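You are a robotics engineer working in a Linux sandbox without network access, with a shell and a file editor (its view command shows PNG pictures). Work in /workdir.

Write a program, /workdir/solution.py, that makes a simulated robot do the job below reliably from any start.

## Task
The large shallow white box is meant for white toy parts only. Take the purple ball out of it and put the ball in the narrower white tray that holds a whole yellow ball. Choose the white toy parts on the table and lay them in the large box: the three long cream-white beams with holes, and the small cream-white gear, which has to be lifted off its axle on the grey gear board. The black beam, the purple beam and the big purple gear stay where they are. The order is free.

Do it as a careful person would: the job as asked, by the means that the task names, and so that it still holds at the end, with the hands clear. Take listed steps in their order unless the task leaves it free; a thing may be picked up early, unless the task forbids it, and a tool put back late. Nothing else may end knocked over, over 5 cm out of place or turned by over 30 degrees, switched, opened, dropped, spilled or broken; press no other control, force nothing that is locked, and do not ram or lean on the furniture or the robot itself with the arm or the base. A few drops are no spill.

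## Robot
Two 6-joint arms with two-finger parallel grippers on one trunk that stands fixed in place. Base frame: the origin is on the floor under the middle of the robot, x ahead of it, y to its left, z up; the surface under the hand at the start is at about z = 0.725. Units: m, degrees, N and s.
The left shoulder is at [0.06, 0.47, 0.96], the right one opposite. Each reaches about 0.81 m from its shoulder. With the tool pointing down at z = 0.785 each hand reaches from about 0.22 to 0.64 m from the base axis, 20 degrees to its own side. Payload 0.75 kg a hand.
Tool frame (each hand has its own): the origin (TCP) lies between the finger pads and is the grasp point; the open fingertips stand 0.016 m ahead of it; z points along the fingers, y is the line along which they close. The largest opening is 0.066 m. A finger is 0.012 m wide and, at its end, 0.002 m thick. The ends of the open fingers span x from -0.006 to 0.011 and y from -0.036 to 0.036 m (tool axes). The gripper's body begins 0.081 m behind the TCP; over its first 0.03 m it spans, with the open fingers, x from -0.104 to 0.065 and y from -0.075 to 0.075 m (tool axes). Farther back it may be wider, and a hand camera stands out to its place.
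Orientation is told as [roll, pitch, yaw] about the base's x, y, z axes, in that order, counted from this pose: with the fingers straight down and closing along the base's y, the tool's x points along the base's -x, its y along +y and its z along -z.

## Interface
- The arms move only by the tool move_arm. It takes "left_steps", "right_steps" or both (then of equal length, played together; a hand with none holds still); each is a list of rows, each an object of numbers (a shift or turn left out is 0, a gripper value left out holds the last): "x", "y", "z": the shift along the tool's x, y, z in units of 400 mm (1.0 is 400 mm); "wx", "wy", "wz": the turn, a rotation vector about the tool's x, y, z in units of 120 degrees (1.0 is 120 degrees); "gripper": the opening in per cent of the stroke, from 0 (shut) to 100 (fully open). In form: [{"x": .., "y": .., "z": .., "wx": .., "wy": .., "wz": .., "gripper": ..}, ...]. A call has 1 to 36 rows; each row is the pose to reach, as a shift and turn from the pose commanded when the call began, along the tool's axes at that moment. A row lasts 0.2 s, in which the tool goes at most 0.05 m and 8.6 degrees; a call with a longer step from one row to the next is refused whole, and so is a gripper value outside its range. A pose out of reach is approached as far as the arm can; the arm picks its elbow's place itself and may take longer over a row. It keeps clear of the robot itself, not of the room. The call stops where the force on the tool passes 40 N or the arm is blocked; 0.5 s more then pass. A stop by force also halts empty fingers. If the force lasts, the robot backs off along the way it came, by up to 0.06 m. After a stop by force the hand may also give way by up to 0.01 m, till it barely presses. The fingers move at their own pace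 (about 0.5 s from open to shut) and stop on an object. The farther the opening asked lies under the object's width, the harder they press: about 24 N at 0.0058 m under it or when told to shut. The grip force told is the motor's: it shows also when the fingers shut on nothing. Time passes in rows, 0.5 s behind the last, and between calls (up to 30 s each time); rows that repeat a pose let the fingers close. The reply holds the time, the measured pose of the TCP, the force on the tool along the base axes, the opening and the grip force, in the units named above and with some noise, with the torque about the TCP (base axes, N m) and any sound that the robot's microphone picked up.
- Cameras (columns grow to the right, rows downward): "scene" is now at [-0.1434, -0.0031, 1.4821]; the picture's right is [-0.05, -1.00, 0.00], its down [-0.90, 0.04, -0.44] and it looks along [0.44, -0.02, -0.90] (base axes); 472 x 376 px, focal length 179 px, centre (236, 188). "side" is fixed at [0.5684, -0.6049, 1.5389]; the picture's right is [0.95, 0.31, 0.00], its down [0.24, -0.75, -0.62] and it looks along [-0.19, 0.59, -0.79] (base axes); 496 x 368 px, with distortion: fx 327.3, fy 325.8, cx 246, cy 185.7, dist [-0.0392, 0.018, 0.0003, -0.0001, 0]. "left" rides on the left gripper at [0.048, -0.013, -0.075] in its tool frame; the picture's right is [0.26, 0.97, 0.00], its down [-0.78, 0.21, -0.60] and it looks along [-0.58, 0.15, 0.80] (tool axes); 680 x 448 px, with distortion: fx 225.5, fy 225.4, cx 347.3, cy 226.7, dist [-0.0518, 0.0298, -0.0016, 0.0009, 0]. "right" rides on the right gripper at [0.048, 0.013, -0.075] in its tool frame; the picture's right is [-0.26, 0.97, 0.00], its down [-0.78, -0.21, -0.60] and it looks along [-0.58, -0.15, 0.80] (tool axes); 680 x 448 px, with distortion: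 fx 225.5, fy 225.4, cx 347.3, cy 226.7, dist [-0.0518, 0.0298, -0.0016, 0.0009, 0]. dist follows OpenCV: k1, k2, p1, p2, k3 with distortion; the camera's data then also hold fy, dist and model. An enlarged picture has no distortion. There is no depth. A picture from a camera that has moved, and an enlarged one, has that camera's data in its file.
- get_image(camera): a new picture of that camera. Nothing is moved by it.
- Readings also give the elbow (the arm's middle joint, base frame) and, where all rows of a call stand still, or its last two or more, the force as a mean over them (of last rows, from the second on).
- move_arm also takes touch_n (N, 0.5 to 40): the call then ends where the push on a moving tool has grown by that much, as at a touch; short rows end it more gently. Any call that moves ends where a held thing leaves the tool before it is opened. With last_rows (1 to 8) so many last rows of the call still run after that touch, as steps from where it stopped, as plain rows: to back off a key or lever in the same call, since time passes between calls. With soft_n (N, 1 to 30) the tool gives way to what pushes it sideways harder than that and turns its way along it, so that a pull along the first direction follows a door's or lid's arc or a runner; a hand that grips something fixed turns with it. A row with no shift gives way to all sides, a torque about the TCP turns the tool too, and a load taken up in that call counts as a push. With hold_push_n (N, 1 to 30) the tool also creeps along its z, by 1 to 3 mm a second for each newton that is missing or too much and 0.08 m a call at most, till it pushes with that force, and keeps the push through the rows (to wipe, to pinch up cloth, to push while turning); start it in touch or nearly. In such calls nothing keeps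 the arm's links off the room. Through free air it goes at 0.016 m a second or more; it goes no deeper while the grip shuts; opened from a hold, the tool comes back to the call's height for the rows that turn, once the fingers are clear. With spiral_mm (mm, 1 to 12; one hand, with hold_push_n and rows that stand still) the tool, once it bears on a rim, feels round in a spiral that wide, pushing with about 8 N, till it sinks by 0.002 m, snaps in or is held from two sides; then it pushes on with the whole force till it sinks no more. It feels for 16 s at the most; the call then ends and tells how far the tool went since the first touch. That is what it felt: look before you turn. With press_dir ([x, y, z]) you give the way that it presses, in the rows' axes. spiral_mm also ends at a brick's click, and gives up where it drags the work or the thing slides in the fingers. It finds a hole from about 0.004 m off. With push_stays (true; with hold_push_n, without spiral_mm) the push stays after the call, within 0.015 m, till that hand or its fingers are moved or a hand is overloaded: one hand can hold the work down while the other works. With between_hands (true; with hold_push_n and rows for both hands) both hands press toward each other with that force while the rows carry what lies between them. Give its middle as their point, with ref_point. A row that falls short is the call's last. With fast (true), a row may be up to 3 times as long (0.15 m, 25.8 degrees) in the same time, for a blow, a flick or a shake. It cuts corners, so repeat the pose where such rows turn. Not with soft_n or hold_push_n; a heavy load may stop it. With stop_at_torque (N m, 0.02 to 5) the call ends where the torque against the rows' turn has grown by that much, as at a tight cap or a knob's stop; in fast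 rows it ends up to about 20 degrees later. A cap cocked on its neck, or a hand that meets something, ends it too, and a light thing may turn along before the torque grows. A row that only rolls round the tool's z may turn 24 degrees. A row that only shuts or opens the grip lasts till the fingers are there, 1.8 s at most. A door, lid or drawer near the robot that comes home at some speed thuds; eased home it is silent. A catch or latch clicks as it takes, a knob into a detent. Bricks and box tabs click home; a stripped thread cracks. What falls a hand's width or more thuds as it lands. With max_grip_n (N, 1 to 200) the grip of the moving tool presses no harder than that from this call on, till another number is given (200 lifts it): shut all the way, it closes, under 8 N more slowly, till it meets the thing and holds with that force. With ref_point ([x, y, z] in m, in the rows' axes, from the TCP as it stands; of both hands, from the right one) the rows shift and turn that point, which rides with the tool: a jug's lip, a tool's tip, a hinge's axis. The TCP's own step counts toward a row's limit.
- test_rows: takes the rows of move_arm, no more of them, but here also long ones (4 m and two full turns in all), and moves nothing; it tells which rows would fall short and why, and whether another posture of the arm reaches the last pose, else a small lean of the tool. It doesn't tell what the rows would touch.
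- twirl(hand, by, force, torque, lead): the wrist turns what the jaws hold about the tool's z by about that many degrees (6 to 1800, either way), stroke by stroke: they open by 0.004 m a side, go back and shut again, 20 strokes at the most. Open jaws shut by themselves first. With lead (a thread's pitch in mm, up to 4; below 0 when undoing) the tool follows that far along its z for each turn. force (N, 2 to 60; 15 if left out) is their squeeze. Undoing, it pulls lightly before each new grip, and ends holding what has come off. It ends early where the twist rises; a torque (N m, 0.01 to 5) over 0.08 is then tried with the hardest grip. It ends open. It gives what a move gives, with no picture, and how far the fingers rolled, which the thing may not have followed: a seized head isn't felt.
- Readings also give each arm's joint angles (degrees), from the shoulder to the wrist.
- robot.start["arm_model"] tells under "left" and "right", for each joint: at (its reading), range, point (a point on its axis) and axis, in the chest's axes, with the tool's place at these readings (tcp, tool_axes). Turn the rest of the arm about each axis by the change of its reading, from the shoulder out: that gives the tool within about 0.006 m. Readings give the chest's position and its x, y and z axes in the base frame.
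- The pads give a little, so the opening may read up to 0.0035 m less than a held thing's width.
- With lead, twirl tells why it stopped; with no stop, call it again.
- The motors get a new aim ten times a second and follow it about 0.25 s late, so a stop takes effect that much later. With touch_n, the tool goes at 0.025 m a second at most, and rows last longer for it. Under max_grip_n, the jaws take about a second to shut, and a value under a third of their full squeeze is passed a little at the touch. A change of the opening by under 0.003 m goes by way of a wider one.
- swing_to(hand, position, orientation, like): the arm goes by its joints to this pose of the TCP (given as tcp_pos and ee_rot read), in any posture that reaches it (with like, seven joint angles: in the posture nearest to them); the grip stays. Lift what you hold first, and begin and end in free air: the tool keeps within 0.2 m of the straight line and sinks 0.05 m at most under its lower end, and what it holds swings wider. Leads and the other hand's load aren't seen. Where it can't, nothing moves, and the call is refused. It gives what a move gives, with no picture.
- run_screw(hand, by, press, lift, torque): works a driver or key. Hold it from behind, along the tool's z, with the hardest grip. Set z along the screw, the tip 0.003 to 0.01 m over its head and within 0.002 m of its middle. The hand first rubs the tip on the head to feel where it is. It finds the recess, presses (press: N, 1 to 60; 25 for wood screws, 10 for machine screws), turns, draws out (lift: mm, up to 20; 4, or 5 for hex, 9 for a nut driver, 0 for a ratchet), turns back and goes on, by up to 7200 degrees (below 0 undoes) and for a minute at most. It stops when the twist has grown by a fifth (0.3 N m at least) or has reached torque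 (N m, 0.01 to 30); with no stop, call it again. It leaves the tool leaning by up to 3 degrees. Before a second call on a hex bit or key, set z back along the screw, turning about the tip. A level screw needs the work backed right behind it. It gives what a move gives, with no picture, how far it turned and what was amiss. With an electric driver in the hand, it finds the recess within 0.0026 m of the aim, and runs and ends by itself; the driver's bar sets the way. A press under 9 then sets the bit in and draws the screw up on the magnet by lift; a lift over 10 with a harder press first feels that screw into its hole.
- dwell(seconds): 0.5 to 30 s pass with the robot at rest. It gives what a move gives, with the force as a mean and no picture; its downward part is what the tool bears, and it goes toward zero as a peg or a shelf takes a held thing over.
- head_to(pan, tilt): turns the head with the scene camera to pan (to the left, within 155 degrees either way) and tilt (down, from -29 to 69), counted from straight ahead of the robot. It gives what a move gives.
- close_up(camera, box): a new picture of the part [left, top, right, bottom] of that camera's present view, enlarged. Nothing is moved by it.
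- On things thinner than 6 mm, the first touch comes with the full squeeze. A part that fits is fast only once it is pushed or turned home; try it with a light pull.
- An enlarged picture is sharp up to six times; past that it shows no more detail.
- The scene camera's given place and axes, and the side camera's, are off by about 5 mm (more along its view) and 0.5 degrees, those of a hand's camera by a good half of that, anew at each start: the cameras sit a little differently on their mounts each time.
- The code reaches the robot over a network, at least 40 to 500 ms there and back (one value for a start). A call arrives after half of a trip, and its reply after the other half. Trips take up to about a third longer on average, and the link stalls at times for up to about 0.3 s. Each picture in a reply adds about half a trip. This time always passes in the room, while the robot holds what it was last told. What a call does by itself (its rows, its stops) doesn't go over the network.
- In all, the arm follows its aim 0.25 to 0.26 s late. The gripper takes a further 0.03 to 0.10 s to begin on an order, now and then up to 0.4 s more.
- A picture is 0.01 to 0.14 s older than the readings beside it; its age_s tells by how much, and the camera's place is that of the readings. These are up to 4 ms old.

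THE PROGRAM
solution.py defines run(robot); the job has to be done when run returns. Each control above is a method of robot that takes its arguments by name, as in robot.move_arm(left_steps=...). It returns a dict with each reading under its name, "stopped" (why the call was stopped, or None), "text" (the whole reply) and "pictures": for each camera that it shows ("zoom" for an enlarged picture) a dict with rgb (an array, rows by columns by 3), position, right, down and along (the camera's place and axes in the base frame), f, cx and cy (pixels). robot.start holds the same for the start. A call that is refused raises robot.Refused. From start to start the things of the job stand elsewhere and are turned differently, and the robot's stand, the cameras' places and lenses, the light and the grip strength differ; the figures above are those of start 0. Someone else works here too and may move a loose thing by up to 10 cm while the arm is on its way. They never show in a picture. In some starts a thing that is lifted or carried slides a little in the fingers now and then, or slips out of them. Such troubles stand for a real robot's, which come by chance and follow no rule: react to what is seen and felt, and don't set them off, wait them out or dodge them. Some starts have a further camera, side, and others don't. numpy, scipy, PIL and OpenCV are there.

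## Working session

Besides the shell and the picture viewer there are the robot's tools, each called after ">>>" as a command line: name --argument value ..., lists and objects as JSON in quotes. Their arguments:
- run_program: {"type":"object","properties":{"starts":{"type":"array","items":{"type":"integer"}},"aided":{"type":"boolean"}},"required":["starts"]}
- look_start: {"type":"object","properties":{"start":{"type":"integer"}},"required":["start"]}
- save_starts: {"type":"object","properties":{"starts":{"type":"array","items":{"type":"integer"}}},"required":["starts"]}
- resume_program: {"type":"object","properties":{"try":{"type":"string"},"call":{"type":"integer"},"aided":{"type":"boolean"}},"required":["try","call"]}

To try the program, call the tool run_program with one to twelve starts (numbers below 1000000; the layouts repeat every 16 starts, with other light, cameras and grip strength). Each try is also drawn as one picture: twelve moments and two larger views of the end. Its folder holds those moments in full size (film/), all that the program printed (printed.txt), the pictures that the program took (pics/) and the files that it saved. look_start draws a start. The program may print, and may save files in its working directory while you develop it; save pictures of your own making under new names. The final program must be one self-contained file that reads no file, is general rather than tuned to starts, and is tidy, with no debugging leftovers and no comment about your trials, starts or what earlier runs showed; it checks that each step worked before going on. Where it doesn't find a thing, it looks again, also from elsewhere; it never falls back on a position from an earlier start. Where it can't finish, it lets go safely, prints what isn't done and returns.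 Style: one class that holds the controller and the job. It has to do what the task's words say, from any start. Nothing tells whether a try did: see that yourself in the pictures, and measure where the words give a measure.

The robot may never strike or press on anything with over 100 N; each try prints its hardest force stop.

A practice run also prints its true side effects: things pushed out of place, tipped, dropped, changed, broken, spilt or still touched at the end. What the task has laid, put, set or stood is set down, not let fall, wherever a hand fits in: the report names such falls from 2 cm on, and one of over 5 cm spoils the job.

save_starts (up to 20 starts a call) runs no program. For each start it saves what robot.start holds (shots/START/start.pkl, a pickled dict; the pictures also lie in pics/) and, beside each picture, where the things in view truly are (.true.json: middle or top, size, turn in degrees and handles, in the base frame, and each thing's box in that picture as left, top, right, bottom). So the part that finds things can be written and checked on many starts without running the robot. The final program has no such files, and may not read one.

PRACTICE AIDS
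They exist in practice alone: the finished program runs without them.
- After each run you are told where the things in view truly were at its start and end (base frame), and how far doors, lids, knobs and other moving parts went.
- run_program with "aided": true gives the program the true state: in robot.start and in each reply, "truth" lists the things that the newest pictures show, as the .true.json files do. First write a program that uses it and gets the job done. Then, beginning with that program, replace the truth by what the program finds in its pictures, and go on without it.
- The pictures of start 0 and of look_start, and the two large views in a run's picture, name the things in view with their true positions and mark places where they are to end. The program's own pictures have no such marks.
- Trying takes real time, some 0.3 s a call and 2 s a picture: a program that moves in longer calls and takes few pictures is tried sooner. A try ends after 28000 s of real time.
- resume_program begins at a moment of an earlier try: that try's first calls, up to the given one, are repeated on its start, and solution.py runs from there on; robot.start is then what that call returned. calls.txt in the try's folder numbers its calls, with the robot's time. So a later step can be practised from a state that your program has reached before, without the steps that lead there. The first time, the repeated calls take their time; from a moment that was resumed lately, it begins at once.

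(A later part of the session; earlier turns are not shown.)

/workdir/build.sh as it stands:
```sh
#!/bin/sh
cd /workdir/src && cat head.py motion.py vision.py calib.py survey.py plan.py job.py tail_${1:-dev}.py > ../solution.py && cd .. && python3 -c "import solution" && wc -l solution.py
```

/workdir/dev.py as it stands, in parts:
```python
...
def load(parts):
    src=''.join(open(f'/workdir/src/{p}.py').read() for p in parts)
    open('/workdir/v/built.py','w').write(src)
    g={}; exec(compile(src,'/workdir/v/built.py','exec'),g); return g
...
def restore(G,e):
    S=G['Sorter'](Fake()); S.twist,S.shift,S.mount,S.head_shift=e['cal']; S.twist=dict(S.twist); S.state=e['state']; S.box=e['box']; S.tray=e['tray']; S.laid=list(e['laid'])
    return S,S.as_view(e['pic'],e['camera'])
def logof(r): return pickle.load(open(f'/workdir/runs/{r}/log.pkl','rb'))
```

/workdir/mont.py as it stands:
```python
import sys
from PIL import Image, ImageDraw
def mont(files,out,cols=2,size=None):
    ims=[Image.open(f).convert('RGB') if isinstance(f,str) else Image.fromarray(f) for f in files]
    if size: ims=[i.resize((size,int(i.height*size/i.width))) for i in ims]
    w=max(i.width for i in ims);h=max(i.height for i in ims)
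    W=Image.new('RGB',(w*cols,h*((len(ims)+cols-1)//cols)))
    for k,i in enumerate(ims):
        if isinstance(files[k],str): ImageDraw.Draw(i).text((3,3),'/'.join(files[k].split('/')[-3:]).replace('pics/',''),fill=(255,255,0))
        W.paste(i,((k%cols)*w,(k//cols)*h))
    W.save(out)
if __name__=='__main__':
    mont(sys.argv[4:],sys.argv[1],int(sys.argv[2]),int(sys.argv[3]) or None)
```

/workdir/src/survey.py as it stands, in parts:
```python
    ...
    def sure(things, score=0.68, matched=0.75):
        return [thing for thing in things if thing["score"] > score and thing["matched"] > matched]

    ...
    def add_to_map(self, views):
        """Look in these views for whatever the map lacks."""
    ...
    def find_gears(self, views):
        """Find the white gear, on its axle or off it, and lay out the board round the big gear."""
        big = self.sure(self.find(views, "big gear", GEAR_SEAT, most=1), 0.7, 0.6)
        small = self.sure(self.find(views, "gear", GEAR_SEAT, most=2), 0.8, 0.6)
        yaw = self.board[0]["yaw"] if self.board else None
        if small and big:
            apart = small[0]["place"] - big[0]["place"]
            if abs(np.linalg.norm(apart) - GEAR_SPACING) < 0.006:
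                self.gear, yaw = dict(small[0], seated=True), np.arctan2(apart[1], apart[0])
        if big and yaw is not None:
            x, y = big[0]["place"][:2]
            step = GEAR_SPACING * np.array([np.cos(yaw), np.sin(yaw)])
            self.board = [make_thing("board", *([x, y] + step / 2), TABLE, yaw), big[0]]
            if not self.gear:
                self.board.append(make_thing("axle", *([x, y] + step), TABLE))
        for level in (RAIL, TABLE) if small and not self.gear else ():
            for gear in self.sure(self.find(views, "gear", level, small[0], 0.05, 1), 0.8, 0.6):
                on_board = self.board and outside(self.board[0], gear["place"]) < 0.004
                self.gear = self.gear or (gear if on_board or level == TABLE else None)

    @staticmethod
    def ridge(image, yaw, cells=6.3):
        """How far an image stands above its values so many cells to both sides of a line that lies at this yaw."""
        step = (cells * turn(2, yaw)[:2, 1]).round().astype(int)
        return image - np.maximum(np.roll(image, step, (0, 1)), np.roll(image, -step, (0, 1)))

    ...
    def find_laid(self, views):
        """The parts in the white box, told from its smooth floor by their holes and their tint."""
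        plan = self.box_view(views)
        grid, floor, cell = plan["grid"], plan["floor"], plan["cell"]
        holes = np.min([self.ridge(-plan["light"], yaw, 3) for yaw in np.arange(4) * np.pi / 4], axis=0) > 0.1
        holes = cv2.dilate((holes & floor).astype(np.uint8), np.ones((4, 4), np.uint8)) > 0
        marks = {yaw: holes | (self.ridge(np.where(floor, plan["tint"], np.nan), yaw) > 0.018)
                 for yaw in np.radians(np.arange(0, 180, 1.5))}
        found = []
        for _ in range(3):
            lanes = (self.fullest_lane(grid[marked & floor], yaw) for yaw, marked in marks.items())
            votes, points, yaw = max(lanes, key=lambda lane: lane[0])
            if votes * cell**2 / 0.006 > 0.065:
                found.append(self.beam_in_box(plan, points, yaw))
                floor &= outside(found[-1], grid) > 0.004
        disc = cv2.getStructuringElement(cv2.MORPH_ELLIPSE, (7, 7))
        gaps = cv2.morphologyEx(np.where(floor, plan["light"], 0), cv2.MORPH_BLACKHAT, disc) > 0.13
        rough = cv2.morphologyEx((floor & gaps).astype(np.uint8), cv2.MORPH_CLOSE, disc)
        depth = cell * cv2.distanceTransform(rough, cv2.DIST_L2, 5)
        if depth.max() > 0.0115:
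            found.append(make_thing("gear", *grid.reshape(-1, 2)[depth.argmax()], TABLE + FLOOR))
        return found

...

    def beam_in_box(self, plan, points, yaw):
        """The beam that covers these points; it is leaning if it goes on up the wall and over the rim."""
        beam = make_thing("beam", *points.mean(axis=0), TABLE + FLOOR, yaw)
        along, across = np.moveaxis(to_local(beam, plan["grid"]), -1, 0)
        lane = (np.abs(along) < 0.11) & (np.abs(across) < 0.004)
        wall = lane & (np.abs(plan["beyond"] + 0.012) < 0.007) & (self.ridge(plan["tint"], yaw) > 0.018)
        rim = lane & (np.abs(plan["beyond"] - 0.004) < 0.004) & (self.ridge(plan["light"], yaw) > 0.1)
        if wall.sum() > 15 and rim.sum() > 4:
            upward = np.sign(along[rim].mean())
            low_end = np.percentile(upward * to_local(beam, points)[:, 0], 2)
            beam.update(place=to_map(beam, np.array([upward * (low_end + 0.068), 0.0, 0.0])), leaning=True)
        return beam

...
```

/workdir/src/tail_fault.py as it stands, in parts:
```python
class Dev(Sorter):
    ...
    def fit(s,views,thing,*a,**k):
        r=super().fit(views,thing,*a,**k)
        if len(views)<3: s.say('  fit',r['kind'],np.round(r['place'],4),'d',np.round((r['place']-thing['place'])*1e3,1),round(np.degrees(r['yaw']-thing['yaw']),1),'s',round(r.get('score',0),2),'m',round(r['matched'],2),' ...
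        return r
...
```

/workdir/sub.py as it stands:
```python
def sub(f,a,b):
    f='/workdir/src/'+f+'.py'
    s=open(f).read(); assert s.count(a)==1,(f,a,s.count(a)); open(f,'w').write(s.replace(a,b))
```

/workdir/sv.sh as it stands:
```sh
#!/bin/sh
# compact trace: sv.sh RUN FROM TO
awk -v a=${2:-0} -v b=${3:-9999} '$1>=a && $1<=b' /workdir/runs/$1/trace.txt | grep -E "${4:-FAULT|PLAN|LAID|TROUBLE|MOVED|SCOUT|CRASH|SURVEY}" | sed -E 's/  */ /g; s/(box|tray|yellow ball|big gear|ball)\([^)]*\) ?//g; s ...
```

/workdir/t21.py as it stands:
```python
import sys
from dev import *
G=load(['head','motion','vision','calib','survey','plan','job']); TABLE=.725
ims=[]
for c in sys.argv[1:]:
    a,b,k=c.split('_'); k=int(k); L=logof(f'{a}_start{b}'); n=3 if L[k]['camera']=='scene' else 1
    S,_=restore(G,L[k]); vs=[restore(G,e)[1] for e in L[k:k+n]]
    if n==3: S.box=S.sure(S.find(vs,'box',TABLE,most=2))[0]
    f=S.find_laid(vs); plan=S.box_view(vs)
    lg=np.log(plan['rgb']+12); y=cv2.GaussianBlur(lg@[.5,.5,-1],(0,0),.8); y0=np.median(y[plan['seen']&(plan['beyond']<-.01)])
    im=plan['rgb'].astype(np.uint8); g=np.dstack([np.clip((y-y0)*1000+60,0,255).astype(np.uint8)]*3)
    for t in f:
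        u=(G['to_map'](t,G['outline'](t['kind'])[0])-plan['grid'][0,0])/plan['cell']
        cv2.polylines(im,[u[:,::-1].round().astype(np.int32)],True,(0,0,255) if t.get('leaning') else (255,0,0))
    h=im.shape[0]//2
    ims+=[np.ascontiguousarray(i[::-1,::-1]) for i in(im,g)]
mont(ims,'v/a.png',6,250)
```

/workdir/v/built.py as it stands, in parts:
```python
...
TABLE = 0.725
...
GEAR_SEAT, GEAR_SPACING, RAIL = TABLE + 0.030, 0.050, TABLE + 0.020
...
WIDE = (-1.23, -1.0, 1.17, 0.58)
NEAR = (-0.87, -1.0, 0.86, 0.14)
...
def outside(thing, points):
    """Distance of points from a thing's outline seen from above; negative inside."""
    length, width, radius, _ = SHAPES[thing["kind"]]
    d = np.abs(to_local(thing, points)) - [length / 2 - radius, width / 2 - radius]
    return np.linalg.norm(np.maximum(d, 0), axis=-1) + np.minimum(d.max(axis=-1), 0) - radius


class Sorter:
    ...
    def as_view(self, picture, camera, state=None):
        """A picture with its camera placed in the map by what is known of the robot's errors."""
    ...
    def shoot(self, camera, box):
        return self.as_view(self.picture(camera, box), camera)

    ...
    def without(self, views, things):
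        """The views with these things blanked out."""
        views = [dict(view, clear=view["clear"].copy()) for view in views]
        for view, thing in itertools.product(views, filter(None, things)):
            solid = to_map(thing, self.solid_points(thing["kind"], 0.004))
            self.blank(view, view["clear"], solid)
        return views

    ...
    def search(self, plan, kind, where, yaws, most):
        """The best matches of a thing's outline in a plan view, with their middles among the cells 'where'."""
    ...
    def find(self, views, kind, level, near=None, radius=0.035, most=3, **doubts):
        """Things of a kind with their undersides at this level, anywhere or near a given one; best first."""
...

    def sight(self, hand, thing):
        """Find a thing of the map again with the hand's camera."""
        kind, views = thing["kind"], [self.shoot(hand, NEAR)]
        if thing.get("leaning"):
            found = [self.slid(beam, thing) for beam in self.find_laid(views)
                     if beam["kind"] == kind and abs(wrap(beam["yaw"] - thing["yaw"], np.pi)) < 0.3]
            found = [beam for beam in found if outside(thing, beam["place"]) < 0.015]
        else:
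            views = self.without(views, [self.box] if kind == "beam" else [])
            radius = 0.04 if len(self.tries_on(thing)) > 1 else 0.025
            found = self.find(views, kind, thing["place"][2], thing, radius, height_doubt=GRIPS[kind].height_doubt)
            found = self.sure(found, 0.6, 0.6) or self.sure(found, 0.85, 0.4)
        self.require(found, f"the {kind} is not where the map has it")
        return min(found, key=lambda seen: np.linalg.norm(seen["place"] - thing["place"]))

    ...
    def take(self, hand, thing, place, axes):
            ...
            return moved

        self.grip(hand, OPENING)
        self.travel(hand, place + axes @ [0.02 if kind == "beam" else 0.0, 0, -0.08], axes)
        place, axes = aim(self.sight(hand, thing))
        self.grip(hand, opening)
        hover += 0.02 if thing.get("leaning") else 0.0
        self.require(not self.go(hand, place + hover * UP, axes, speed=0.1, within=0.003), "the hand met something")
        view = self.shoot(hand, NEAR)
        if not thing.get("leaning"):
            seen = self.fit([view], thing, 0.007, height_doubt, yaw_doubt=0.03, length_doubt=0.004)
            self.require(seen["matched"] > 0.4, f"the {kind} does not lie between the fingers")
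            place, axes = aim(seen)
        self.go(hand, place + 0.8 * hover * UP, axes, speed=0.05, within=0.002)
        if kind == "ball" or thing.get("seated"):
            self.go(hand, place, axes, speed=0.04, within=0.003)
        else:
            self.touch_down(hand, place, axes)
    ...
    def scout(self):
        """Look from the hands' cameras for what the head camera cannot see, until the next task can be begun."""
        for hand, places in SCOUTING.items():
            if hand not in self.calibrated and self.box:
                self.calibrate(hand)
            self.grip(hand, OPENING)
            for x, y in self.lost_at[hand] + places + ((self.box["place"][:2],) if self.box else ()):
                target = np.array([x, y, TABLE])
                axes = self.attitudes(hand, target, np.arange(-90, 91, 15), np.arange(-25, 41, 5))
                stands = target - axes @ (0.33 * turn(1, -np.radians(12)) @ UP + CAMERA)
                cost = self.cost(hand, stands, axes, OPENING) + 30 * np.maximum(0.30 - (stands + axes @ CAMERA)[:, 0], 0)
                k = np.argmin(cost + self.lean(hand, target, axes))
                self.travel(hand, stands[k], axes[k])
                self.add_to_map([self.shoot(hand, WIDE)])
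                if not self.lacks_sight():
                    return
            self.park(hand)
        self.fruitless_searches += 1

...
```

```bash
cd /workdir && for s in 13 2 5 8; do echo == $s; ./sv.sh 021_start$s 60 999 "FAULT|PLAN|LAID|TROUBLE|MOVED|SCOUT|CRASH" | cut -c1-90 | tr '\n' ';' | cut -c1-900; echo; done; python3 - <<'EOF'
from dev import *
import re
ims=[]
for s in (13,2,5,8):
    r=f'021_start{s}'; L=logof(r); ls=open(f'runs/{r}/trace.txt').read().split('\n')
    ks=[int(re.search(r'pic (\d+)',l)[1])+1 for l in ls if 'slipped' in l or 'FAULT drop' in l and False] 
    ts=[float(l[:6]) for l in ls if 'FAULT drop' in l]
    for t in ts:
        k=[k for k,e in enumerate(L) if e['state']['time']>t and e['camera']=='scene'][0]; ims.append(L[k]['pic']['rgb'][40:300]); print(s,k,end='; ')
mont(ims,'v/a.png',4,380)
EOF
```

```text
== 13
 81.6 PLAN beam box 1.56 right p 15 roll 0 head 5; 97.7 PLAN beam box 1.64 right p 15 roll 0 head 5; 130.8 FAULT drop at [ 0.451 -0.069 0.801]; 141.4 PLAN beam box 1.53 right p 5 roll 0 head 5; 193.9 LAID beam [ 0.42 -0.052 0.728] 90 pic 34; 200.1 PLAN beam box 1.48 right p 0 roll 0 head 68; 248.4 LAID beam [ 0.384 -0.052 0.728] 90 pic 43; 256.0 PLAN gear box 6.13 right p 31 roll -12 head 97; 283.6 FAULT drop at [ 0.523 -0.055 0.801]; 293.5 PLAN gear box 1.81 right p 20 roll 0 head 11; 341.0 LAID gear [0.328 0.002 0.728] 0 pic 58;

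== 2
 71.4 PLAN beam box 1.35 right p 0 roll 0 head -28; 98.9 FAULT drop at [ 0.393 -0.198 0.792]; 106.3 PLAN beam box 2.21 right p 0 roll 0 head 90; 152.6 LAID beam [ 0.365 -0.126 0.728] 360 pic 34; 158.5 PLAN beam box 3.31 right p -10 roll 0 head 65; 201.5 LAID beam [ 0.365 -0.089 0.728] 360 pic 43; 206.6 PLAN gear box 8.75 right p 27 roll -12 head 90; 231.7 FAULT drop at [ 0.519 -0.101 0.811]; 241.8 PLAN gear box 0.74 right p 12 roll 0 head 39; 255.8 TROUBLE the gear does not lie between the fingers pic 54; 261.9 PLAN gear box 2.19 right p 24 roll 0 head 42; 301.4 LAID gear [ 0.402 -0.043 0.728] 0 pic 63;

== 5
 71.6 PLAN beam box 1.46 right p 0 roll 0 head 95; 96.5 FAULT drop at [ 0.43 -0.153 0.792]; 104.5 PLAN beam box 2.04 right p 15 roll 0 head 81; 152.3 LAID beam [ 0.392 -0.086 0.728] 90 pic 34; 157.3 PLAN beam box 3.52 right p -20 roll 0 head 54; 203.2 LAID beam [ 0.363 -0.086 0.728] 270 pic 43; 210.5 PLAN gear box 4.87 right p 27 roll -12 head 96; 232.4 FAULT drop at [ 0.548 -0.08 0.801]; 241.2 SCOUT;

== 8
 69.1 PLAN beam box 1.95 left p 20 roll 0 head -61; 103.9 FAULT drop at [0.322 0.101 0.802]; 115.3 PLAN beam box 1.81 left p 15 roll 0 head -45; 166.3 LAID beam [0.289 0.117 0.728] 405 pic 29; 173.6 PLAN beam box 5.21 left p 15 roll 7 head -129; 221.1 LAID beam [0.269 0.137 0.728] 405 pic 38; 228.8 PLAN beam box 5.03 left p -25 roll -7 head 88; 282.4 LAID beam [0.25 0.155 0.728] 405 pic 47; 288.1 PLAN gear box 0.49 left p -16 roll 0 head -47; 314.5 FAULT drop at [0.341 0.269 0.8 ]; 324.3 PLAN gear box 0.43 left p -16 roll 0 head 18; 373.9 LAID gear [0.237 0.22 0.728] 0 pic 62;

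13 26; 13 50; 2 26; 2 50; 5 26; 5 50; 8 21; 8 54; 
```

View /workdir/v/a.png

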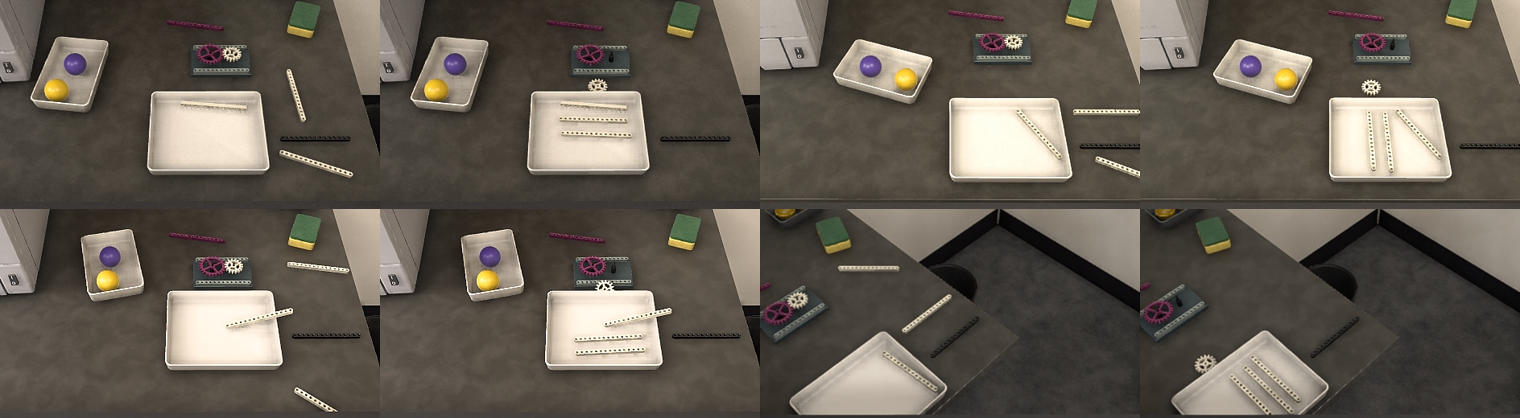

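```bash
cd /workdir && python3 - <<'EOF'
from dev import *
G=load(['head','motion','vision','calib','survey','plan','job']); TABLE=.725
L=logof('021_start2')
for k in (53,54): print(k,[t.get('centre') for t in L[k]['truth'] if t['name']=='small gear'])
L=logof('021_start5'); k=26
S,_=restore(G,L[k]); vs=[restore(G,e)[1] for e in L[k:k+3]]
f0=S.beam_in_box
def bib(plan,points,yaw):
    beam = G['make_thing']("beam", *points.mean(axis=0), TABLE, yaw)
    along, across = np.moveaxis(G['to_local'](beam, plan["grid"]), -1, 0)
    lane = (np.abs(along) < 0.11) & (np.abs(across) < 0.004)
    wall = lane & (np.abs(plan["beyond"] + 0.012) < 0.007); rim = lane & (np.abs(plan["beyond"] - 0.004) < 0.004)
    print(np.degrees(yaw),wall.sum(),(wall&(S.ridge(plan['tint'],yaw)>.018)).sum(),rim.sum(),(rim&(S.ridge(plan['light'],yaw)>.1)).sum(),np.nanmax(S.ridge(plan['tint'],yaw)[wall]))
    return f0(plan,points,yaw)
S.beam_in_box=bib; print(S.find_laid(vs))
EOF
python3 t21.py 021_5_26 021_5_50 020_0_45; grep -E "fit gear" runs/021_start5/trace.txt | tail -n +4 | awk '$(NF-6)>0.66' | cut -c1-120 | head
```

```text
53 [[0.521, -0.097, 0.728]]
54 [[0.534, -0.048, 0.728]]
106.5 50 9 29 17 0.056993505195818445
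[{'kind': 'beam', 'place': array([ 0.4, -0.1,  0.7]), 'yaw': 1.858775653373961}]
 254.1   fit gear [ 0.1859 -0.2395  0.755 ] d [3.9 0.5 0. ] -0.0 s 0.69 m 0.44 v 0.48 pic 54
 254.1   fit gear [ 0.5475 -0.1518  0.755 ] d [ 3.5 -5.8  0. ] -0.0 s 0.68 m 0.81 v 0.35 pic 54
 259.9   fit gear [ 0.1761 -0.166   0.755 ] d [-1.9 -2.   0. ] -0.0 s 0.7 m 0.58 v 0.38 pic 55
 265.1   fit gear [ 0.6005 -0.1422  0.755 ] d [-1.5 -0.2  0. ] -0.0 s 0.68 m 0.82 v 0.46 pic 56
 268.0   fit gear [ 0.5203 -0.0843  0.755 ] d [-3.7 -2.3 -0. ] -0.0 s 0.78 m 1.0 v 0.45 pic 57
 268.0   fit gear [ 0.5517 -0.1249  0.755 ] d [-0.3  3.1  0. ] -0.0 s 0.68 m 0.7 v 0.61 pic 57
 278.2   fit gear [ 0.5107 -0.066   0.755 ] d [-5.3 -0.  -0. ] -0.0 s 0.73 m 0.98 v 0.34 pic 58
 289.0   fit gear [ 0.5197 -0.0705  0.755 ] d [-4.3 -0.5  0. ] -0.0 s 0.72 m 0.85 v 0.34 pic 60
 291.6   fit gear [ 0.5195 -0.0762  0.755 ] d [-4.5 -0.2 -0. ] -0.0 s 0.77 m 0.91 v 0.45 pic 61
 291.6   fit gear [ 0.1782 -0.2248  0.755 ] d [ 2.2 -2.8 -0. ] 0.0 s 0.68 m 0.33 v 0.38 pic 61
```

View /workdir/v/a.png

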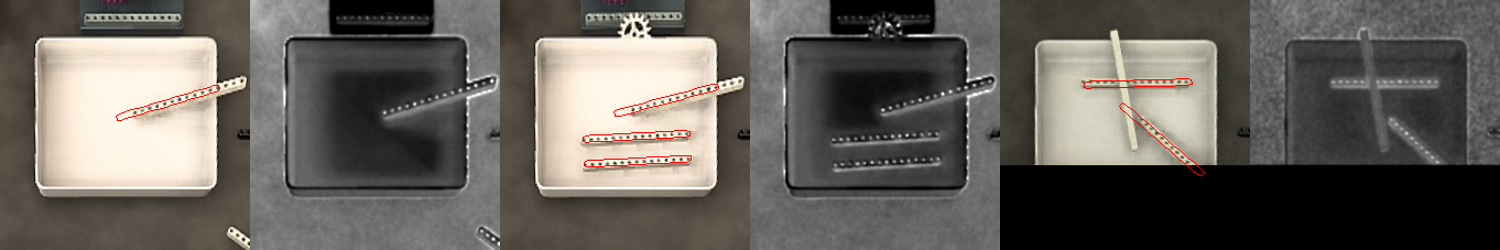

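```bash
cd /workdir && python3 - <<'EOF'
from sub import sub
sub('survey','''        holes = cv2.dilate((holes & floor).astype(np.uint8), np.ones((4, 4), np.uint8)) > 0
''','''        holes = cv2.dilate((holes & (plan["beyond"] < -0.005)).astype(np.uint8), np.ones((4, 4), np.uint8)) > 0
''')
sub('survey','self.beam_in_box(plan, points, yaw))','self.beam_in_box(plan, holes, points, yaw))')
sub('survey','def beam_in_box(self, plan, points, yaw):','def beam_in_box(self, plan, holes, points, yaw):')
sub('survey','''< 0.007) & (self.ridge(plan["tint"], yaw) > 0.018)''','''< 0.007) & (holes | (self.ridge(plan["tint"], yaw) > 0.018))''')
sub('survey','''        big = self.sure(self.find(views, "big gear", GEAR_SEAT, most=1), 0.7, 0.6)
        small = self.sure(self.find(views, "gear", GEAR_SEAT, most=2), 0.8, 0.6)
''','''        def gears(*where):
            found = self.find(views, "gear", *where, most=2)
            return self.sure(found, 0.8, 0.6) + self.sure(found, 0.72, 0.9)

        big = self.sure(self.find(views, "big gear", GEAR_SEAT, most=1), 0.7, 0.6)
        small = gears(GEAR_SEAT)
''')
sub('survey','''            for gear in self.sure(self.find(views, "gear", level, small[0], 0.05, 1), 0.8, 0.6):
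                on_board = self.board and outside(self.board[0], gear["place"]) < 0.004
''','''            for gear in gears(level, small[0], 0.05):
                on_board = self.board and outside(self.board[0], gear["place"]) < 0.004
''')
sub('job','self.add_to_map([self.shoot(hand, WIDE)])','self.add_to_map([self.shoot(hand, NEAR)])')
EOF
cat > t27.py <<'EOF'
import sys,re
from dev import *
from multiprocessing import Pool
G=load(['head','motion','vision','calib','survey','plan','job'])
def one(r):
    L=logof(r); k=3; out=[]; board=[]
    while k<len(L):
        e=L[k]; n=3 if e['camera']=='scene' else 1
        if e['tag']=='survey' and n==3 and k<110:
            S,_=restore(G,e); V=[S.as_view(x['pic'],x['camera']) for x in L[k:k+n]]
            T=sum((x['truth'] for x in L[k:k+n]),[]); S.board=board
            if k==3: S.box=S.sure(S.find(V,'box',.725,most=2))[0]
            else: S.box=S.fit(V,S.box,.012)
            S.find_gears(S.without(V,[S.box,S.tray])); board=S.board
            g=[np.array(t['centre']) for t in T if t['name']=='small gear']
            if S.gear and not S.gear.get('seated'): out.append(f"{r} {k} loose {np.round(S.gear['place']*1e3)} {S.gear['score']:.2f} {S.gear['matched']:.2f} true {g[0]*1e3 if g else None}")
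            elif not S.gear and g and G['outside'](S.box,g[0])>0: out.append(f"{r} {k} MISSED {g[0]*1e3}")
            for b in S.find_laid(V):
                if b.get('leaning'): out.append(f"{r} {k} leaning {np.round(b['place']*1e3)} {[np.array(t['centre'])*1e3 for t in T if 'beam' in t['name'] and t['centre'][2]>.738][:1]}")
        k+=n
    return out
with Pool(2) as p:
    for o in p.map(one,[g.split('/')[1] for a in sys.argv[1:] for g in sorted(glob.glob(f'runs/{a}*'))]):
        for l in o: print(l)
EOF
timeout 570 python3 t27.py 021 020_start13 020_start0 019 018 | cut -c1-130
```

```text
021_start13 50 loose [520. -64. 725.] 0.84 1.00 true [515. -71. 728.]
021_start2 50 loose [520. -96. 725.] 1.00 1.00 true [521. -97. 728.]
021_start2 55 loose [537. -34. 725.] 1.00 1.00 true [537. -35. 728.]
021_start5 26 leaning [ 449. -145.  728.] [array([ 439., -152.,  750.])]
021_start5 35 leaning [ 451. -144.  728.] [array([ 440., -151.,  750.])]
021_start5 44 leaning [ 452. -144.  728.] [array([ 441., -150.,  750.])]
021_start5 50 MISSED [534. -82. 739.]
021_start5 50 leaning [ 452. -142.  728.] [array([ 441., -149.,  750.])]
021_start8 30 leaning [317.  89. 728.] []
021_start8 54 loose [334. 261. 725.] 0.85 1.00 true [342. 262. 728.]
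020_start13 83 loose [506. -34. 725.] 0.75 1.00 true [500. -41. 728.]
020_start13 87 loose [505. -34. 725.] 0.75 1.00 true [500. -41. 728.]
020_start13 92 loose [506. -34. 725.] 0.75 1.00 true [500. -41. 728.]
020_start13 104 loose [505. -34. 725.] 0.77 1.00 true [500. -41. 728.]
020_start0 61 loose [499. -78. 725.] 1.00 1.00 true [503. -82. 728.]
020_start0 66 loose [458.  -4. 725.] 1.00 1.00 true [463.  -8. 728.]
019_start0 45 leaning [ 341. -101.  728.] [array([ 344., -100.,  747.])]
019_start0 58 leaning [ 332. -100.  728.] [array([335., -99., 746.])]
019_start3 67 leaning [ 325. -208.  728.] [array([ 334., -206.,  749.])]
019_start3 71 leaning [ 325. -208.  728.] [array([ 334., -206.,  749.])]
019_start3 75 leaning [ 325. -208.  728.] [array([ 334., -206.,  749.])]
019_start3 79 leaning [ 325. -208.  728.] [array([ 334., -206.,  749.])]
019_start3 93 leaning [ 346. -214.  728.] [array([ 336., -205.,  749.])]
019_start3 97 leaning [ 333. -209.  728.] [array([ 336., -205.,  749.])]
019_start3 101 leaning [ 346. -214.  728.] [array([ 336., -205.,  749.])]
019_start3 105 leaning [ 346. -214.  728.] [array([ 336., -205.,  749.])]
019_start3 109 leaning [ 346. -214.  728.] [array([ 336., -205.,  749.])]
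```

```bash
cd /workdir && python3 t21.py 021_8_30 021_5_50 && python3 - <<'EOF'
from dev import *
G=load(['head','motion','vision','calib','survey','plan','job']); TABLE=.725
for r,k in (('021_start8',30),('021_start5',26),('019_start0',45),('019_start3',67),('019_start3',93)):
    L=logof(r); S,_=restore(G,L[k]); vs=[restore(G,e)[1] for e in L[k:k+3]]; S.box=S.fit(vs,S.box,.012)
    f0=S.beam_in_box
    def bib(plan,holes,points,yaw):
        beam = G['make_thing']("beam", *points.mean(axis=0), TABLE, yaw)
        along, across = np.moveaxis(G['to_local'](beam, plan["grid"]), -1, 0)
        lane = (np.abs(along) < 0.11) & (np.abs(across) < 0.004)
        wall = lane & (np.abs(plan["beyond"] + 0.012) < 0.007); rim = lane & (np.abs(plan["beyond"] - 0.004) < 0.004); rim2=lane & (np.abs(plan["beyond"] - 0.007) < 0.004)
        R=S.ridge(plan['light'],yaw); o=f0(plan,holes,points,yaw)
        if o.get('leaning'): print(r,k,round(np.degrees(yaw)),'wall',wall.sum(),(wall&(holes|(S.ridge(plan['tint'],yaw)>.018))).sum(),'rim',rim.sum(),(rim&(R>.1)).sum(),(rim&(R>.3)).sum(),'rim2',(rim2&(R>.3)).sum())
        return o
    S.beam_in_box=bib; S.find_laid(vs)
EOF
```

```text
021_start8 30 53 wall 102 27 rim 31 6 0 rim2 0
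021_start5 26 106 wall 50 36 rim 29 17 8 rim2 12
019_start0 45 29 wall 61 45 rim 36 21 8 rim2 20
019_start3 67 156 wall 59 52 rim 35 27 21 rim2 18
019_start3 93 159 wall 57 43 rim 34 29 26 rim2 20
```

View /workdir/v/a.png

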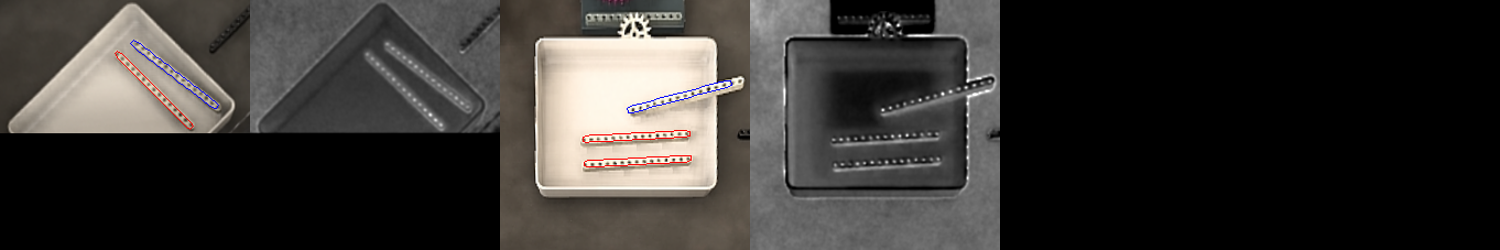

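```bash
cd /workdir && python3 - <<'EOF'
from sub import sub
sub('survey','''(np.abs(plan["beyond"] - 0.004) < 0.004) & (self.ridge(plan["light"], yaw) > 0.1)
        if wall.sum() > 15 and rim.sum() > 4:''','''(np.abs(plan["beyond"] - 0.007) < 0.004) & (self.ridge(plan["light"], yaw) > 0.3)
        if wall.sum() > 15 and rim.sum() > 5:''')
EOF
./build.sh fault
```

```text
1358 solution.py
```

>>> run_program --starts '[5,9,15]' --aided true

```text
start 5: the program ran to its end; ended at 296 s after 218 calls; force stops 0; side effects: small gear was let fall 5 cm into its place; picture: runs/022_start5/film.png
truly, at the start (base frame, m): plastic ball middle [0.417, -0.07, 0.755], turned -90.0 degrees; white ball tray top [0.611, 0.188, 0.728], turned 13.0 degrees; long kit beam middle [0.231, -0.272, 0.729], turned 53.0 degrees; white empty parts tray top [0.417, -0.07, 0.728], turned -90.0 degrees; long kit beam middle [0.613, -0.317, 0.729], turned -100.0 degrees; long kit beam middle [0.557, -0.257, 0.729], turned -85.0 degrees; small gear middle [0.59, -0.105, 0.758], turned -90.0 degrees; empty parts tray middle [0.417, -0.07, 0.74], turned -90.0 degrees; plastic ball middle [0.546, 0.189, 0.755], turned 15.0 degrees; long kit beam middle [0.407, -0.3, 0.729], turned -90.0 degrees; big gear middle [0.59, -0.055, 0.758], turned -90.0 degrees; gear board middle [0.59, -0.08, 0.747], turned -90.0 degrees; ball tray middle [0.611, 0.188, 0.742], turned 13.0 degrees
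truly, at the end (base frame, m): plastic ball middle [0.627, 0.192, 0.755], turned -60.0 degrees; white ball tray top [0.612, 0.187, 0.728], turned 13.0 degrees; long kit beam middle [0.457, -0.073, 0.733], turned -88.0 degrees; white empty parts tray top [0.418, -0.069, 0.728], turned -90.0 degrees; long kit beam middle [0.37, -0.085, 0.733], turned -87.0 degrees; long kit beam middle [0.414, -0.076, 0.733], turned -88.0 degrees; small gear middle [0.49, -0.055, 0.732], turned -78.0 degrees; printer front flap middle [0.52, 0.575, 0.935], turned to -0.0 degrees (shut 0.0, open 88.0); print key middle [0.624, 0.427, 1.151], slid to -0.0 (shut 0.0, open 0.002); stop key middle [0.626, 0.394, 1.151], slid to -0.0 (shut 0.0, open 0.002); long kit beam middle [0.407, -0.3, 0.729], turned -90.0 degrees; printer power switch middle [0.52, 0.391, 0.791], turned to 24.0 degrees (shut 0.0, open 24.0); funnel middle [0.32, 0.64, 0.787], turned -90.0 degrees
truly, parts that move: printer front flap turns from 0 (shut) to 88 (open) degrees: -0 at the start, -0 to -0 on the way, -0 at the end; print key slides from 0 (shut) to 2 (open) mm: -0 at the start, -0 to -0 on the way, -0 at the end; stop key slides from 0 (shut) to 2 (open) mm: -0 at the start, -0 to -0 on the way, -0 at the end; printer power switch turns from 0 (shut) to 24 (open) degrees: 24 at the start, 24 to 24 on the way, 24 at the end; printer paper drawer slides from 0 (shut) to 310 (open) mm: 0 at the start, 0 to 0 on the way, 0 at the end
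A step went wrong: the beam slipped out of the fingers
A step went wrong: the gear slipped out of the fingers

start 9: the program ran to its end; ended at 320 s after 228 calls; force stops 0; side effects: gear small was dropped, not set down; small gear was let fall 6 cm into its place; picture: runs/022_start9/film.png
truly, at the start (base frame, m): plastic ball middle [0.38, -0.062, 0.755], turned -90.0 degrees; white ball tray top [0.577, 0.238, 0.728], turned 54.0 degrees; long kit beam middle [0.272, -0.276, 0.729], turned -147.0 degrees; white empty parts tray top [0.38, -0.062, 0.728], turned -90.0 degrees; long kit beam middle [0.565, -0.206, 0.729], turned 85.0 degrees; long kit beam middle [0.514, -0.314, 0.729], turned 6.0 degrees; small gear middle [0.59, -0.055, 0.758], turned -90.0 degrees; long kit beam middle [0.37, -0.292, 0.729], turned -90.0 degrees; empty parts tray middle [0.38, -0.062, 0.74], turned -90.0 degrees; plastic ball middle [0.528, 0.196, 0.755], turned 56.0 degrees; big gear middle [0.59, -0.005, 0.758], turned -90.0 degrees; sponge middle [0.73, -0.25, 0.741]; gear board middle [0.59, -0.03, 0.747], turned -90.0 degrees
truly, at the end (base frame, m): plastic ball middle [0.587, 0.254, 0.755], turned -32.0 degrees; white ball tray top [0.578, 0.238, 0.728], turned 54.0 degrees; long kit beam middle [0.323, -0.063, 0.733], turned -90.0 degrees; white empty parts tray top [0.379, -0.062, 0.728], turned -90.0 degrees; long kit beam middle [0.361, -0.069, 0.733], turned 90.0 degrees; long kit beam middle [0.374, -0.136, 0.747], turned 38.0 degrees; small gear middle [0.506, -0.033, 0.728], turned -61.0 degrees; printer front flap middle [0.52, 0.625, 0.935], turned to -0.0 degrees (shut 0.0, open 88.0); long kit beam middle [0.37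, -0.292, 0.729], turned -90.0 degrees; funnel middle [0.32, 0.69, 0.787], turned -90.0 degrees
truly, parts that move: printer front flap turns from 0 (shut) to 88 (open) degrees: -0 at the start, -0 to -0 on the way, -0 at the end; print key slides from 0 (shut) to 2 (open) mm: -0 at the start, -0 to -0 on the way, -0 at the end; printer power switch turns from 0 (shut) to 24 (open) degrees: 24 at the start, 24 to 24 on the way, 24 at the end; printer paper drawer slides from 0 (shut) to 310 (open) mm: 0 at the start, 0 to 0 on the way, 0 at the end
A step went wrong: the beam slipped out of the fingers
A step went wrong: the gear slipped out of the fingers
A step went wrong: the gear is not where the map has it
A step went wrong: the gear is not where the map has it
A step went wrong: the gear is not where the map has it
A step went wrong: the gear is not where the map has it
A step went wrong: the gear is not where the map has it
Not done: the white gear into the large box

start 15: the program ran to its end; ended at 316 s after 190 calls; force stops 0; side effects: long kit beam was let fall 4 cm into its place; picture: runs/022_start15/film.png
truly, at the start (base frame, m): plastic ball middle [0.38, -0.027, 0.755], turned -90.0 degrees; white ball tray top [0.454, 0.25, 0.728], turned 177.0 degrees; long kit beam middle [0.241, -0.306, 0.729], turned -29.0 degrees; white empty parts tray top [0.38, -0.027, 0.728], turned -90.0 degrees; long kit beam middle [0.647, -0.195, 0.729], turned -159.0 degrees; long kit beam middle [0.494, -0.292, 0.729], turned 68.0 degrees; small gear middle [0.59, -0.105, 0.758], turned -90.0 degrees; long kit beam middle [0.37, -0.257, 0.729], turned -90.0 degrees; empty parts tray middle [0.38, -0.027, 0.74], turned -90.0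 degrees; ball tray middle [0.454, 0.25, 0.742], turned 177.0 degrees; sponge middle [0.73, -0.3, 0.741]; plastic ball middle [0.516, 0.23, 0.755], turned 178.0 degrees; gear board middle [0.59, -0.08, 0.747], turned -90.0 degrees; big gear middle [0.59, -0.055, 0.758], turned -90.0 degrees
truly, at the end (base frame, m): plastic ball middle [0.423, 0.241, 0.755], turned 11.0 degrees; white ball tray top [0.454, 0.25, 0.728], turned 177.0 degrees; long kit beam middle [0.383, -0.011, 0.733], turned -90.0 degrees; white empty parts tray top [0.38, -0.027, 0.728], turned -90.0 degrees; long kit beam middle [0.453, -0.047, 0.733], turned -96.0 degrees; long kit beam middle [0.415, -0.043, 0.733], turned 89.0 degrees; small gear middle [0.453, -0.1, 0.74], turned -148.0 degrees; long kit beam middle [0.37, -0.257, 0.729], turned -90.0 degrees; big gear middle [0.588, -0.056, 0.758], turned -95.0 degrees; gear board middle [0.587, -0.081, 0.747], turned -92.0 degrees; sponge middle [0.73, -0.3, 0.741]; empty parts tray middle [0.38, -0.027, 0.74], turned -90.0 degrees; printer front flap middle [0.52, 0.575, 0.935], turned to -0.0 degrees (shut 0.0, open 88.0); print key middle [0.624, 0.427, 1.151], slid to -0.0 (shut 0.0, open 0.002); stop key middle [0.626, 0.394, 1.151], slid to -0.0 (shut 0.0, open 0.002); long kit beam middle [0.72, -0.02, 0.729], turned -100.0 degrees
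truly, parts that move: printer front flap turns from 0 (shut) to 88 (open) degrees: -0 at the start, -0 to -0 on the way, -0 at the end; print key slides from 0 (shut) to 2 (open) mm: -0 at the start, -0 to -0 on the way, -0 at the end; stop key slides from 0 (shut) to 2 (open) mm: -0 at the start, -0 to -0 on the way, -0 at the end; printer power switch turns from 0 (shut) to 24 (open) degrees: 24 at the start, 24 to 24 on the way, 24 at the end
A step went wrong: the beam slipped out of the fingers
A step went wrong: the gear slipped out of the fingers
```

```bash
cd /workdir && for s in 5 9; do echo == $s; ./sv.sh 022_start$s 90 999 "FAULT|PLAN|LAID|TROUBLE|MOVED|SCOUT|CRASH" | cut -c1-70 | tr '\n' ';' | cut -c1-800; echo; done; ./sv.sh 022_start9 90 125 SURVEY;  grep -E "fit gear" runs/022_start9/trace.txt | tail -n 8 | cut -c1-120 | sed 's/  */ /g'; python3 - <<'EOF'
from dev import *
import re
r='022_start9'; L=logof(r); ls=open(f'runs/{r}/trace.txt').read().split('\n')
ks=[int(re.search(r'pic (\d+)',l)[1]) for l in ls if 'TROUBLE' in l]
mont([L[k]['pic']['rgb'] for k in (ks[0]-3,ks[0],ks[1])],'v/b.png',3,480)
EOF
python3 t21.py 022_9_26 022_9_44; python3 - <<'EOF'
import cv2,numpy as np
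a,b=cv2.imread('/workdir/v/a.png'),cv2.imread('/workdir/v/b.png'); w=max(a.shape[1],b.shape[1])
cv2.imwrite('/workdir/v/a.png',np.vstack([np.pad(i,((0,0),(0,w-i.shape[1]),(0,0))) for i in(b,a)]))
EOF
```

```text
== 5
 103.3 FAULT drop at [ 0.425 -0.166 0.792]; 111.3 PLAN beam box 1.41 right p 0 roll 0 head 99; 155.2 LAID beam [ 0.356 -0.078 0.728] 90 pic 34; 160.3 PLAN beam box 1.53 right p 0 roll 0 head 95; 204.5 LAID beam [ 0.401 -0.077 0.728] 90 pic 43; 209.7 PLAN beam box 3.67 right p -20 roll 7 head 56; 255.0 LAID beam [ 0.452 -0.076 0.728] 270 pic 52; 262.3 PLAN gear box 17.96 right p 27 roll -12 head 96; 285.5 FAULT drop at [ 0.496 -0.056 0.792];

== 9
 96.7 FAULT drop at [ 0.392 -0.167 0.789]; 104.5 PLAN beam box 1.32 right p -5 roll 0 head 33; 148.4 LAID beam [ 0.319 -0.08 0.728] 90 pic 34; 153.5 PLAN beam box 1.42 right p 10 roll 0 head 85; 196.6 LAID beam [ 0.356 -0.08 0.728] 90 pic 43; 201.3 SCOUT; 209.3 PLAN gear box 8.11 right p 35 roll -12 head 96; 230.7 FAULT drop at [ 0.491 -0.037 0.813]; 239.0 PLAN gear box 5.09 right p 32 roll 0 head 14; 249.1 TROUBLE the gear is not where the map has it pic 54; 255.5 PLAN gear box 7.03 right p 32 roll 0 head 14; 266.0 TROUBLE the gear is not where the map has it pic 58; 271.4 PLAN gear box 8.93 left p 36 roll 0 head -34; 280.9 TROUBLE the gear is not where the map has it pic 62; 286.6 PLAN gear box 9.09 right p 32 roll 0 head 14; 297.5 TROUBLE the gear is not where the map has it pic 66; 302

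 104.5 SURVEY pic 26 gear(0.590,-0.066,-0|0.97,0.93) beam(0.271,-0.286,33|0.89,1.00) beam(0.564,-0.217,85|0.98,0.88) 
 216.0 fit gear [ 0.5813 -0.0653 0.759 ] d [-3.4 -9.9 4. ] 0.0 s 0.99 m 1.0 v 1.0 pic 48
 219.1 fit gear [ 0.5836 -0.0642 0.7582] d [ 2.2 1.1 -0.8] -0.0 s 0.97 m 0.92 v 1.0 pic 49
 266.0 fit gear [ 0.5017 -0.0403 0.7321] d [-11.3 -2.4 7.1] -0.0 s 0.56 m 0.4 v 1.0 pic 58
 280.9 fit gear [ 0.5107 -0.0359 0.7231] d [-2.4 -0. -1.9] 0.0 s 0.56 m 0.42 v 1.0 pic 62
 297.5 fit gear [ 0.5028 -0.0402 0.7311] d [-10.2 -2.3 6.1] -0.0 s 0.56 m 0.4 v 1.0 pic 66
```

View /workdir/v/a.png

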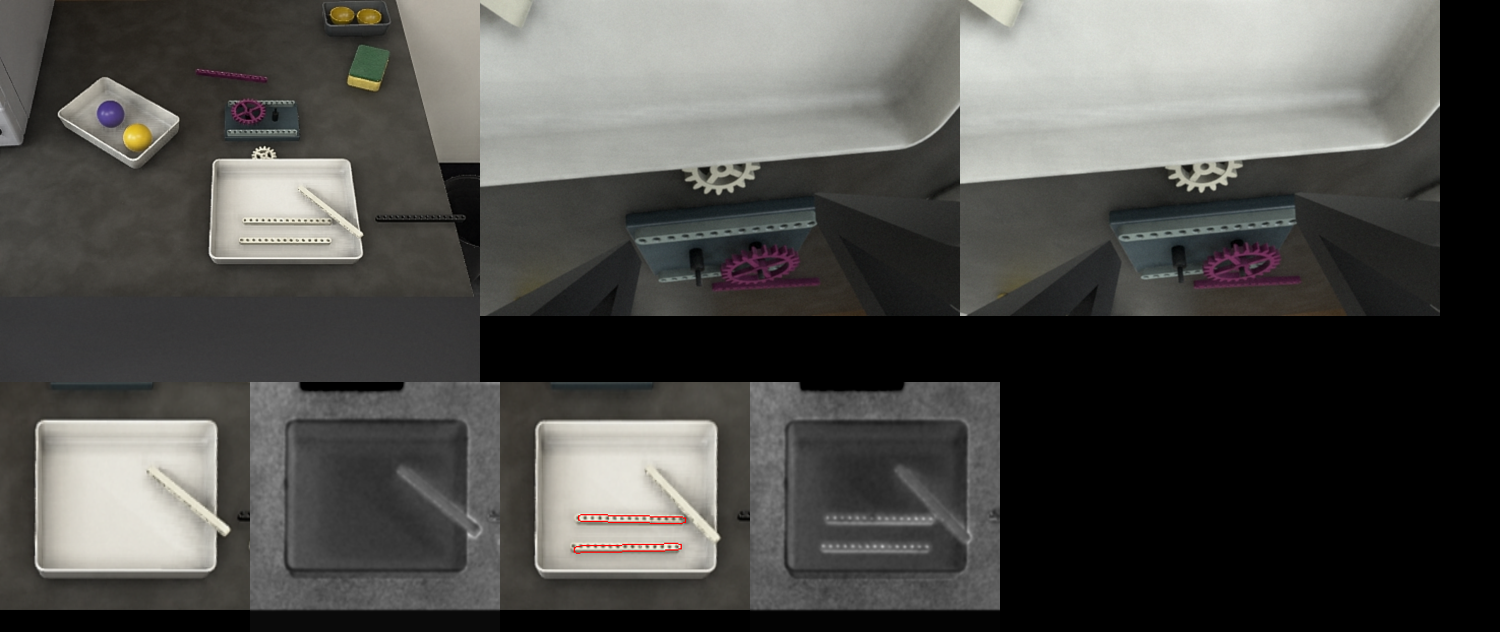

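```bash
cd /workdir && python3 - <<'EOF'
from sub import sub
sub('job','''        kind, views = thing["kind"], [self.shoot(hand, NEAR)]
''','''        kind, views = thing["kind"], [self.aiming_view(hand, thing)]
''')
sub('job','''            views = self.without(views, [self.box] if kind == "beam" else [])
''','')
sub('job','''    def sight(self, hand, thing):''','''    def aiming_view(self, hand, thing):
        """The hand's view of a thing; the white box is blanked out round a white part that lies outside it."""
        inside = thing["kind"] == "ball" or thing.get("leaning")
        return self.without([self.shoot(hand, NEAR)], [] if inside else [self.box])[0]

    def sight(self, hand, thing):''')
sub('job','''        view = self.shoot(hand, NEAR)
        if not thing''','''        view = self.aiming_view(hand, thing)
        if not thing''')
EOF
cat > t28.py <<'EOF'
import sys,re
from dev import *
from multiprocessing import Pool
import itertools
src=''.join(open(f'/workdir/src/{p}.py').read() for p in ['head','motion','vision','calib','survey','plan','job'])
def mk(th,cells):
    g={}; exec(src.replace('yaw) > 0.018',f'yaw) > {th}').replace('cells=6.3',f'cells={cells}'),g); return g
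VAR=[(0.018,6.3),(0.013,6.3),(0.015,7.5),(0.012,7.5)]; GS=[mk(*v) for v in VAR]
def one(r):
    L=logof(r); k=3; out=[]
    while k<min(len(L),75):
        e=L[k]; n=3 if e['camera']=='scene' else 1
        if ((e['tag']=='survey' and n==3) or (e['tag']=='laid' and n==1)) and e['box']:
            T=sum((x['truth'] for x in L[k:k+n]),[]); row=[]
            S,_=restore(GS[0],e); V=[S.as_view(x['pic'],x['camera']) for x in L[k:k+n]]; box=S.fit(V,S.box,.012) if n==3 else S.box
            tb={tuple(t['centre']) for t in T if 'beam' in t['name'] and GS[0]['outside'](box,np.array(t['centre']))<-.01}
            for G in GS:
                S,_=restore(G,e); S.box=box; F=[b for b in S.find_laid(V) if b['kind']=='beam']
                hit=[any(G['outside'](b,np.array(t))<.014 for t in tb) for b in F]
                row.append((len(tb)-sum(hit),len(F)-sum(hit),sum(bool(b.get('leaning')) for b in F) if n==3 else 0,sum(t[2]>.742 for t in tb) if n==3 else 0))
            out.append((r,k,row))
        k+=n
    return out
with Pool(2) as p: R=sum(p.map(one,[g.split('/')[1] for a in sys.argv[1:] for g in sorted(glob.glob(f'runs/{a}*'))]),[])
A=np.array([r[2] for r in R]); print(len(A))
for i,v in enumerate(VAR): print(v,'missed',np.maximum(A[:,i,0],0).sum(),'false',A[:,i,1].sum()+np.maximum(-A[:,i,0],0).sum(),'leaning found',np.minimum(A[:,i,2],A[:,i,3]).sum(),'of',A[:,i,3].sum(),'false leaning',np.maximum(A[:,i,2]-A[:,i,3],0).sum(),[(r[0],r[1]) for r in R if r[2][i][1] or r[2][i][0]<0][:4])
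EOF
timeout 575 python3 t28.py 022 021 020_start0 017_start2 017_start3
```

```text
157
(0.018, 6.3) missed 28 false 3 leaning found 5 of 26 false leaning 0 [('017_start23', 43), ('017_start23', 52)]
(0.013, 6.3) missed 27 false 8 leaning found 5 of 26 false leaning 0 [('021_start2', 16), ('017_start2', 16), ('017_start2', 31), ('017_start2', 40)]
(0.015, 7.5) missed 18 false 6 leaning found 6 of 26 false leaning 0 [('021_start2', 16), ('017_start2', 40), ('017_start2', 49), ('017_start23', 43)]
(0.012, 7.5) missed 13 false 11 leaning found 8 of 26 false leaning 0 [('021_start2', 16), ('021_start2', 35), ('021_start5', 35), ('017_start2', 16)]
```

```bash
cd /workdir && python3 t21.py 017_23_43 017_23_52 && python3 - <<'EOF'
from dev import *
L=logof('017_start23')
for k in (43,52): print(k,L[k]['camera'],L[k]['tag'],[t['centre'] for t in L[k]['truth'] if 'beam' in t['name']],[np.round(t['place'],3).tolist() for t in L[k]['laid']])
EOF
```

```text
43 left laid [[0.337, 0.201, 0.734], [0.269, 0.145, 0.733], [0.487, 0.063, 0.729], [0.424, -0.001, 0.729], [0.523, 0.495, 0.729]] [[0.279, 0.151, 0.728], [0.332, 0.173, 0.728]]
52 left laid [[0.337, 0.201, 0.734], [0.264, 0.14, 0.733], [0.282, 0.151, 0.733], [0.424, -0.001, 0.729], [0.523, 0.495, 0.729]] [[0.279, 0.151, 0.728], [0.337, 0.214, 0.728], [0.335, 0.172, 0.728]]
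```

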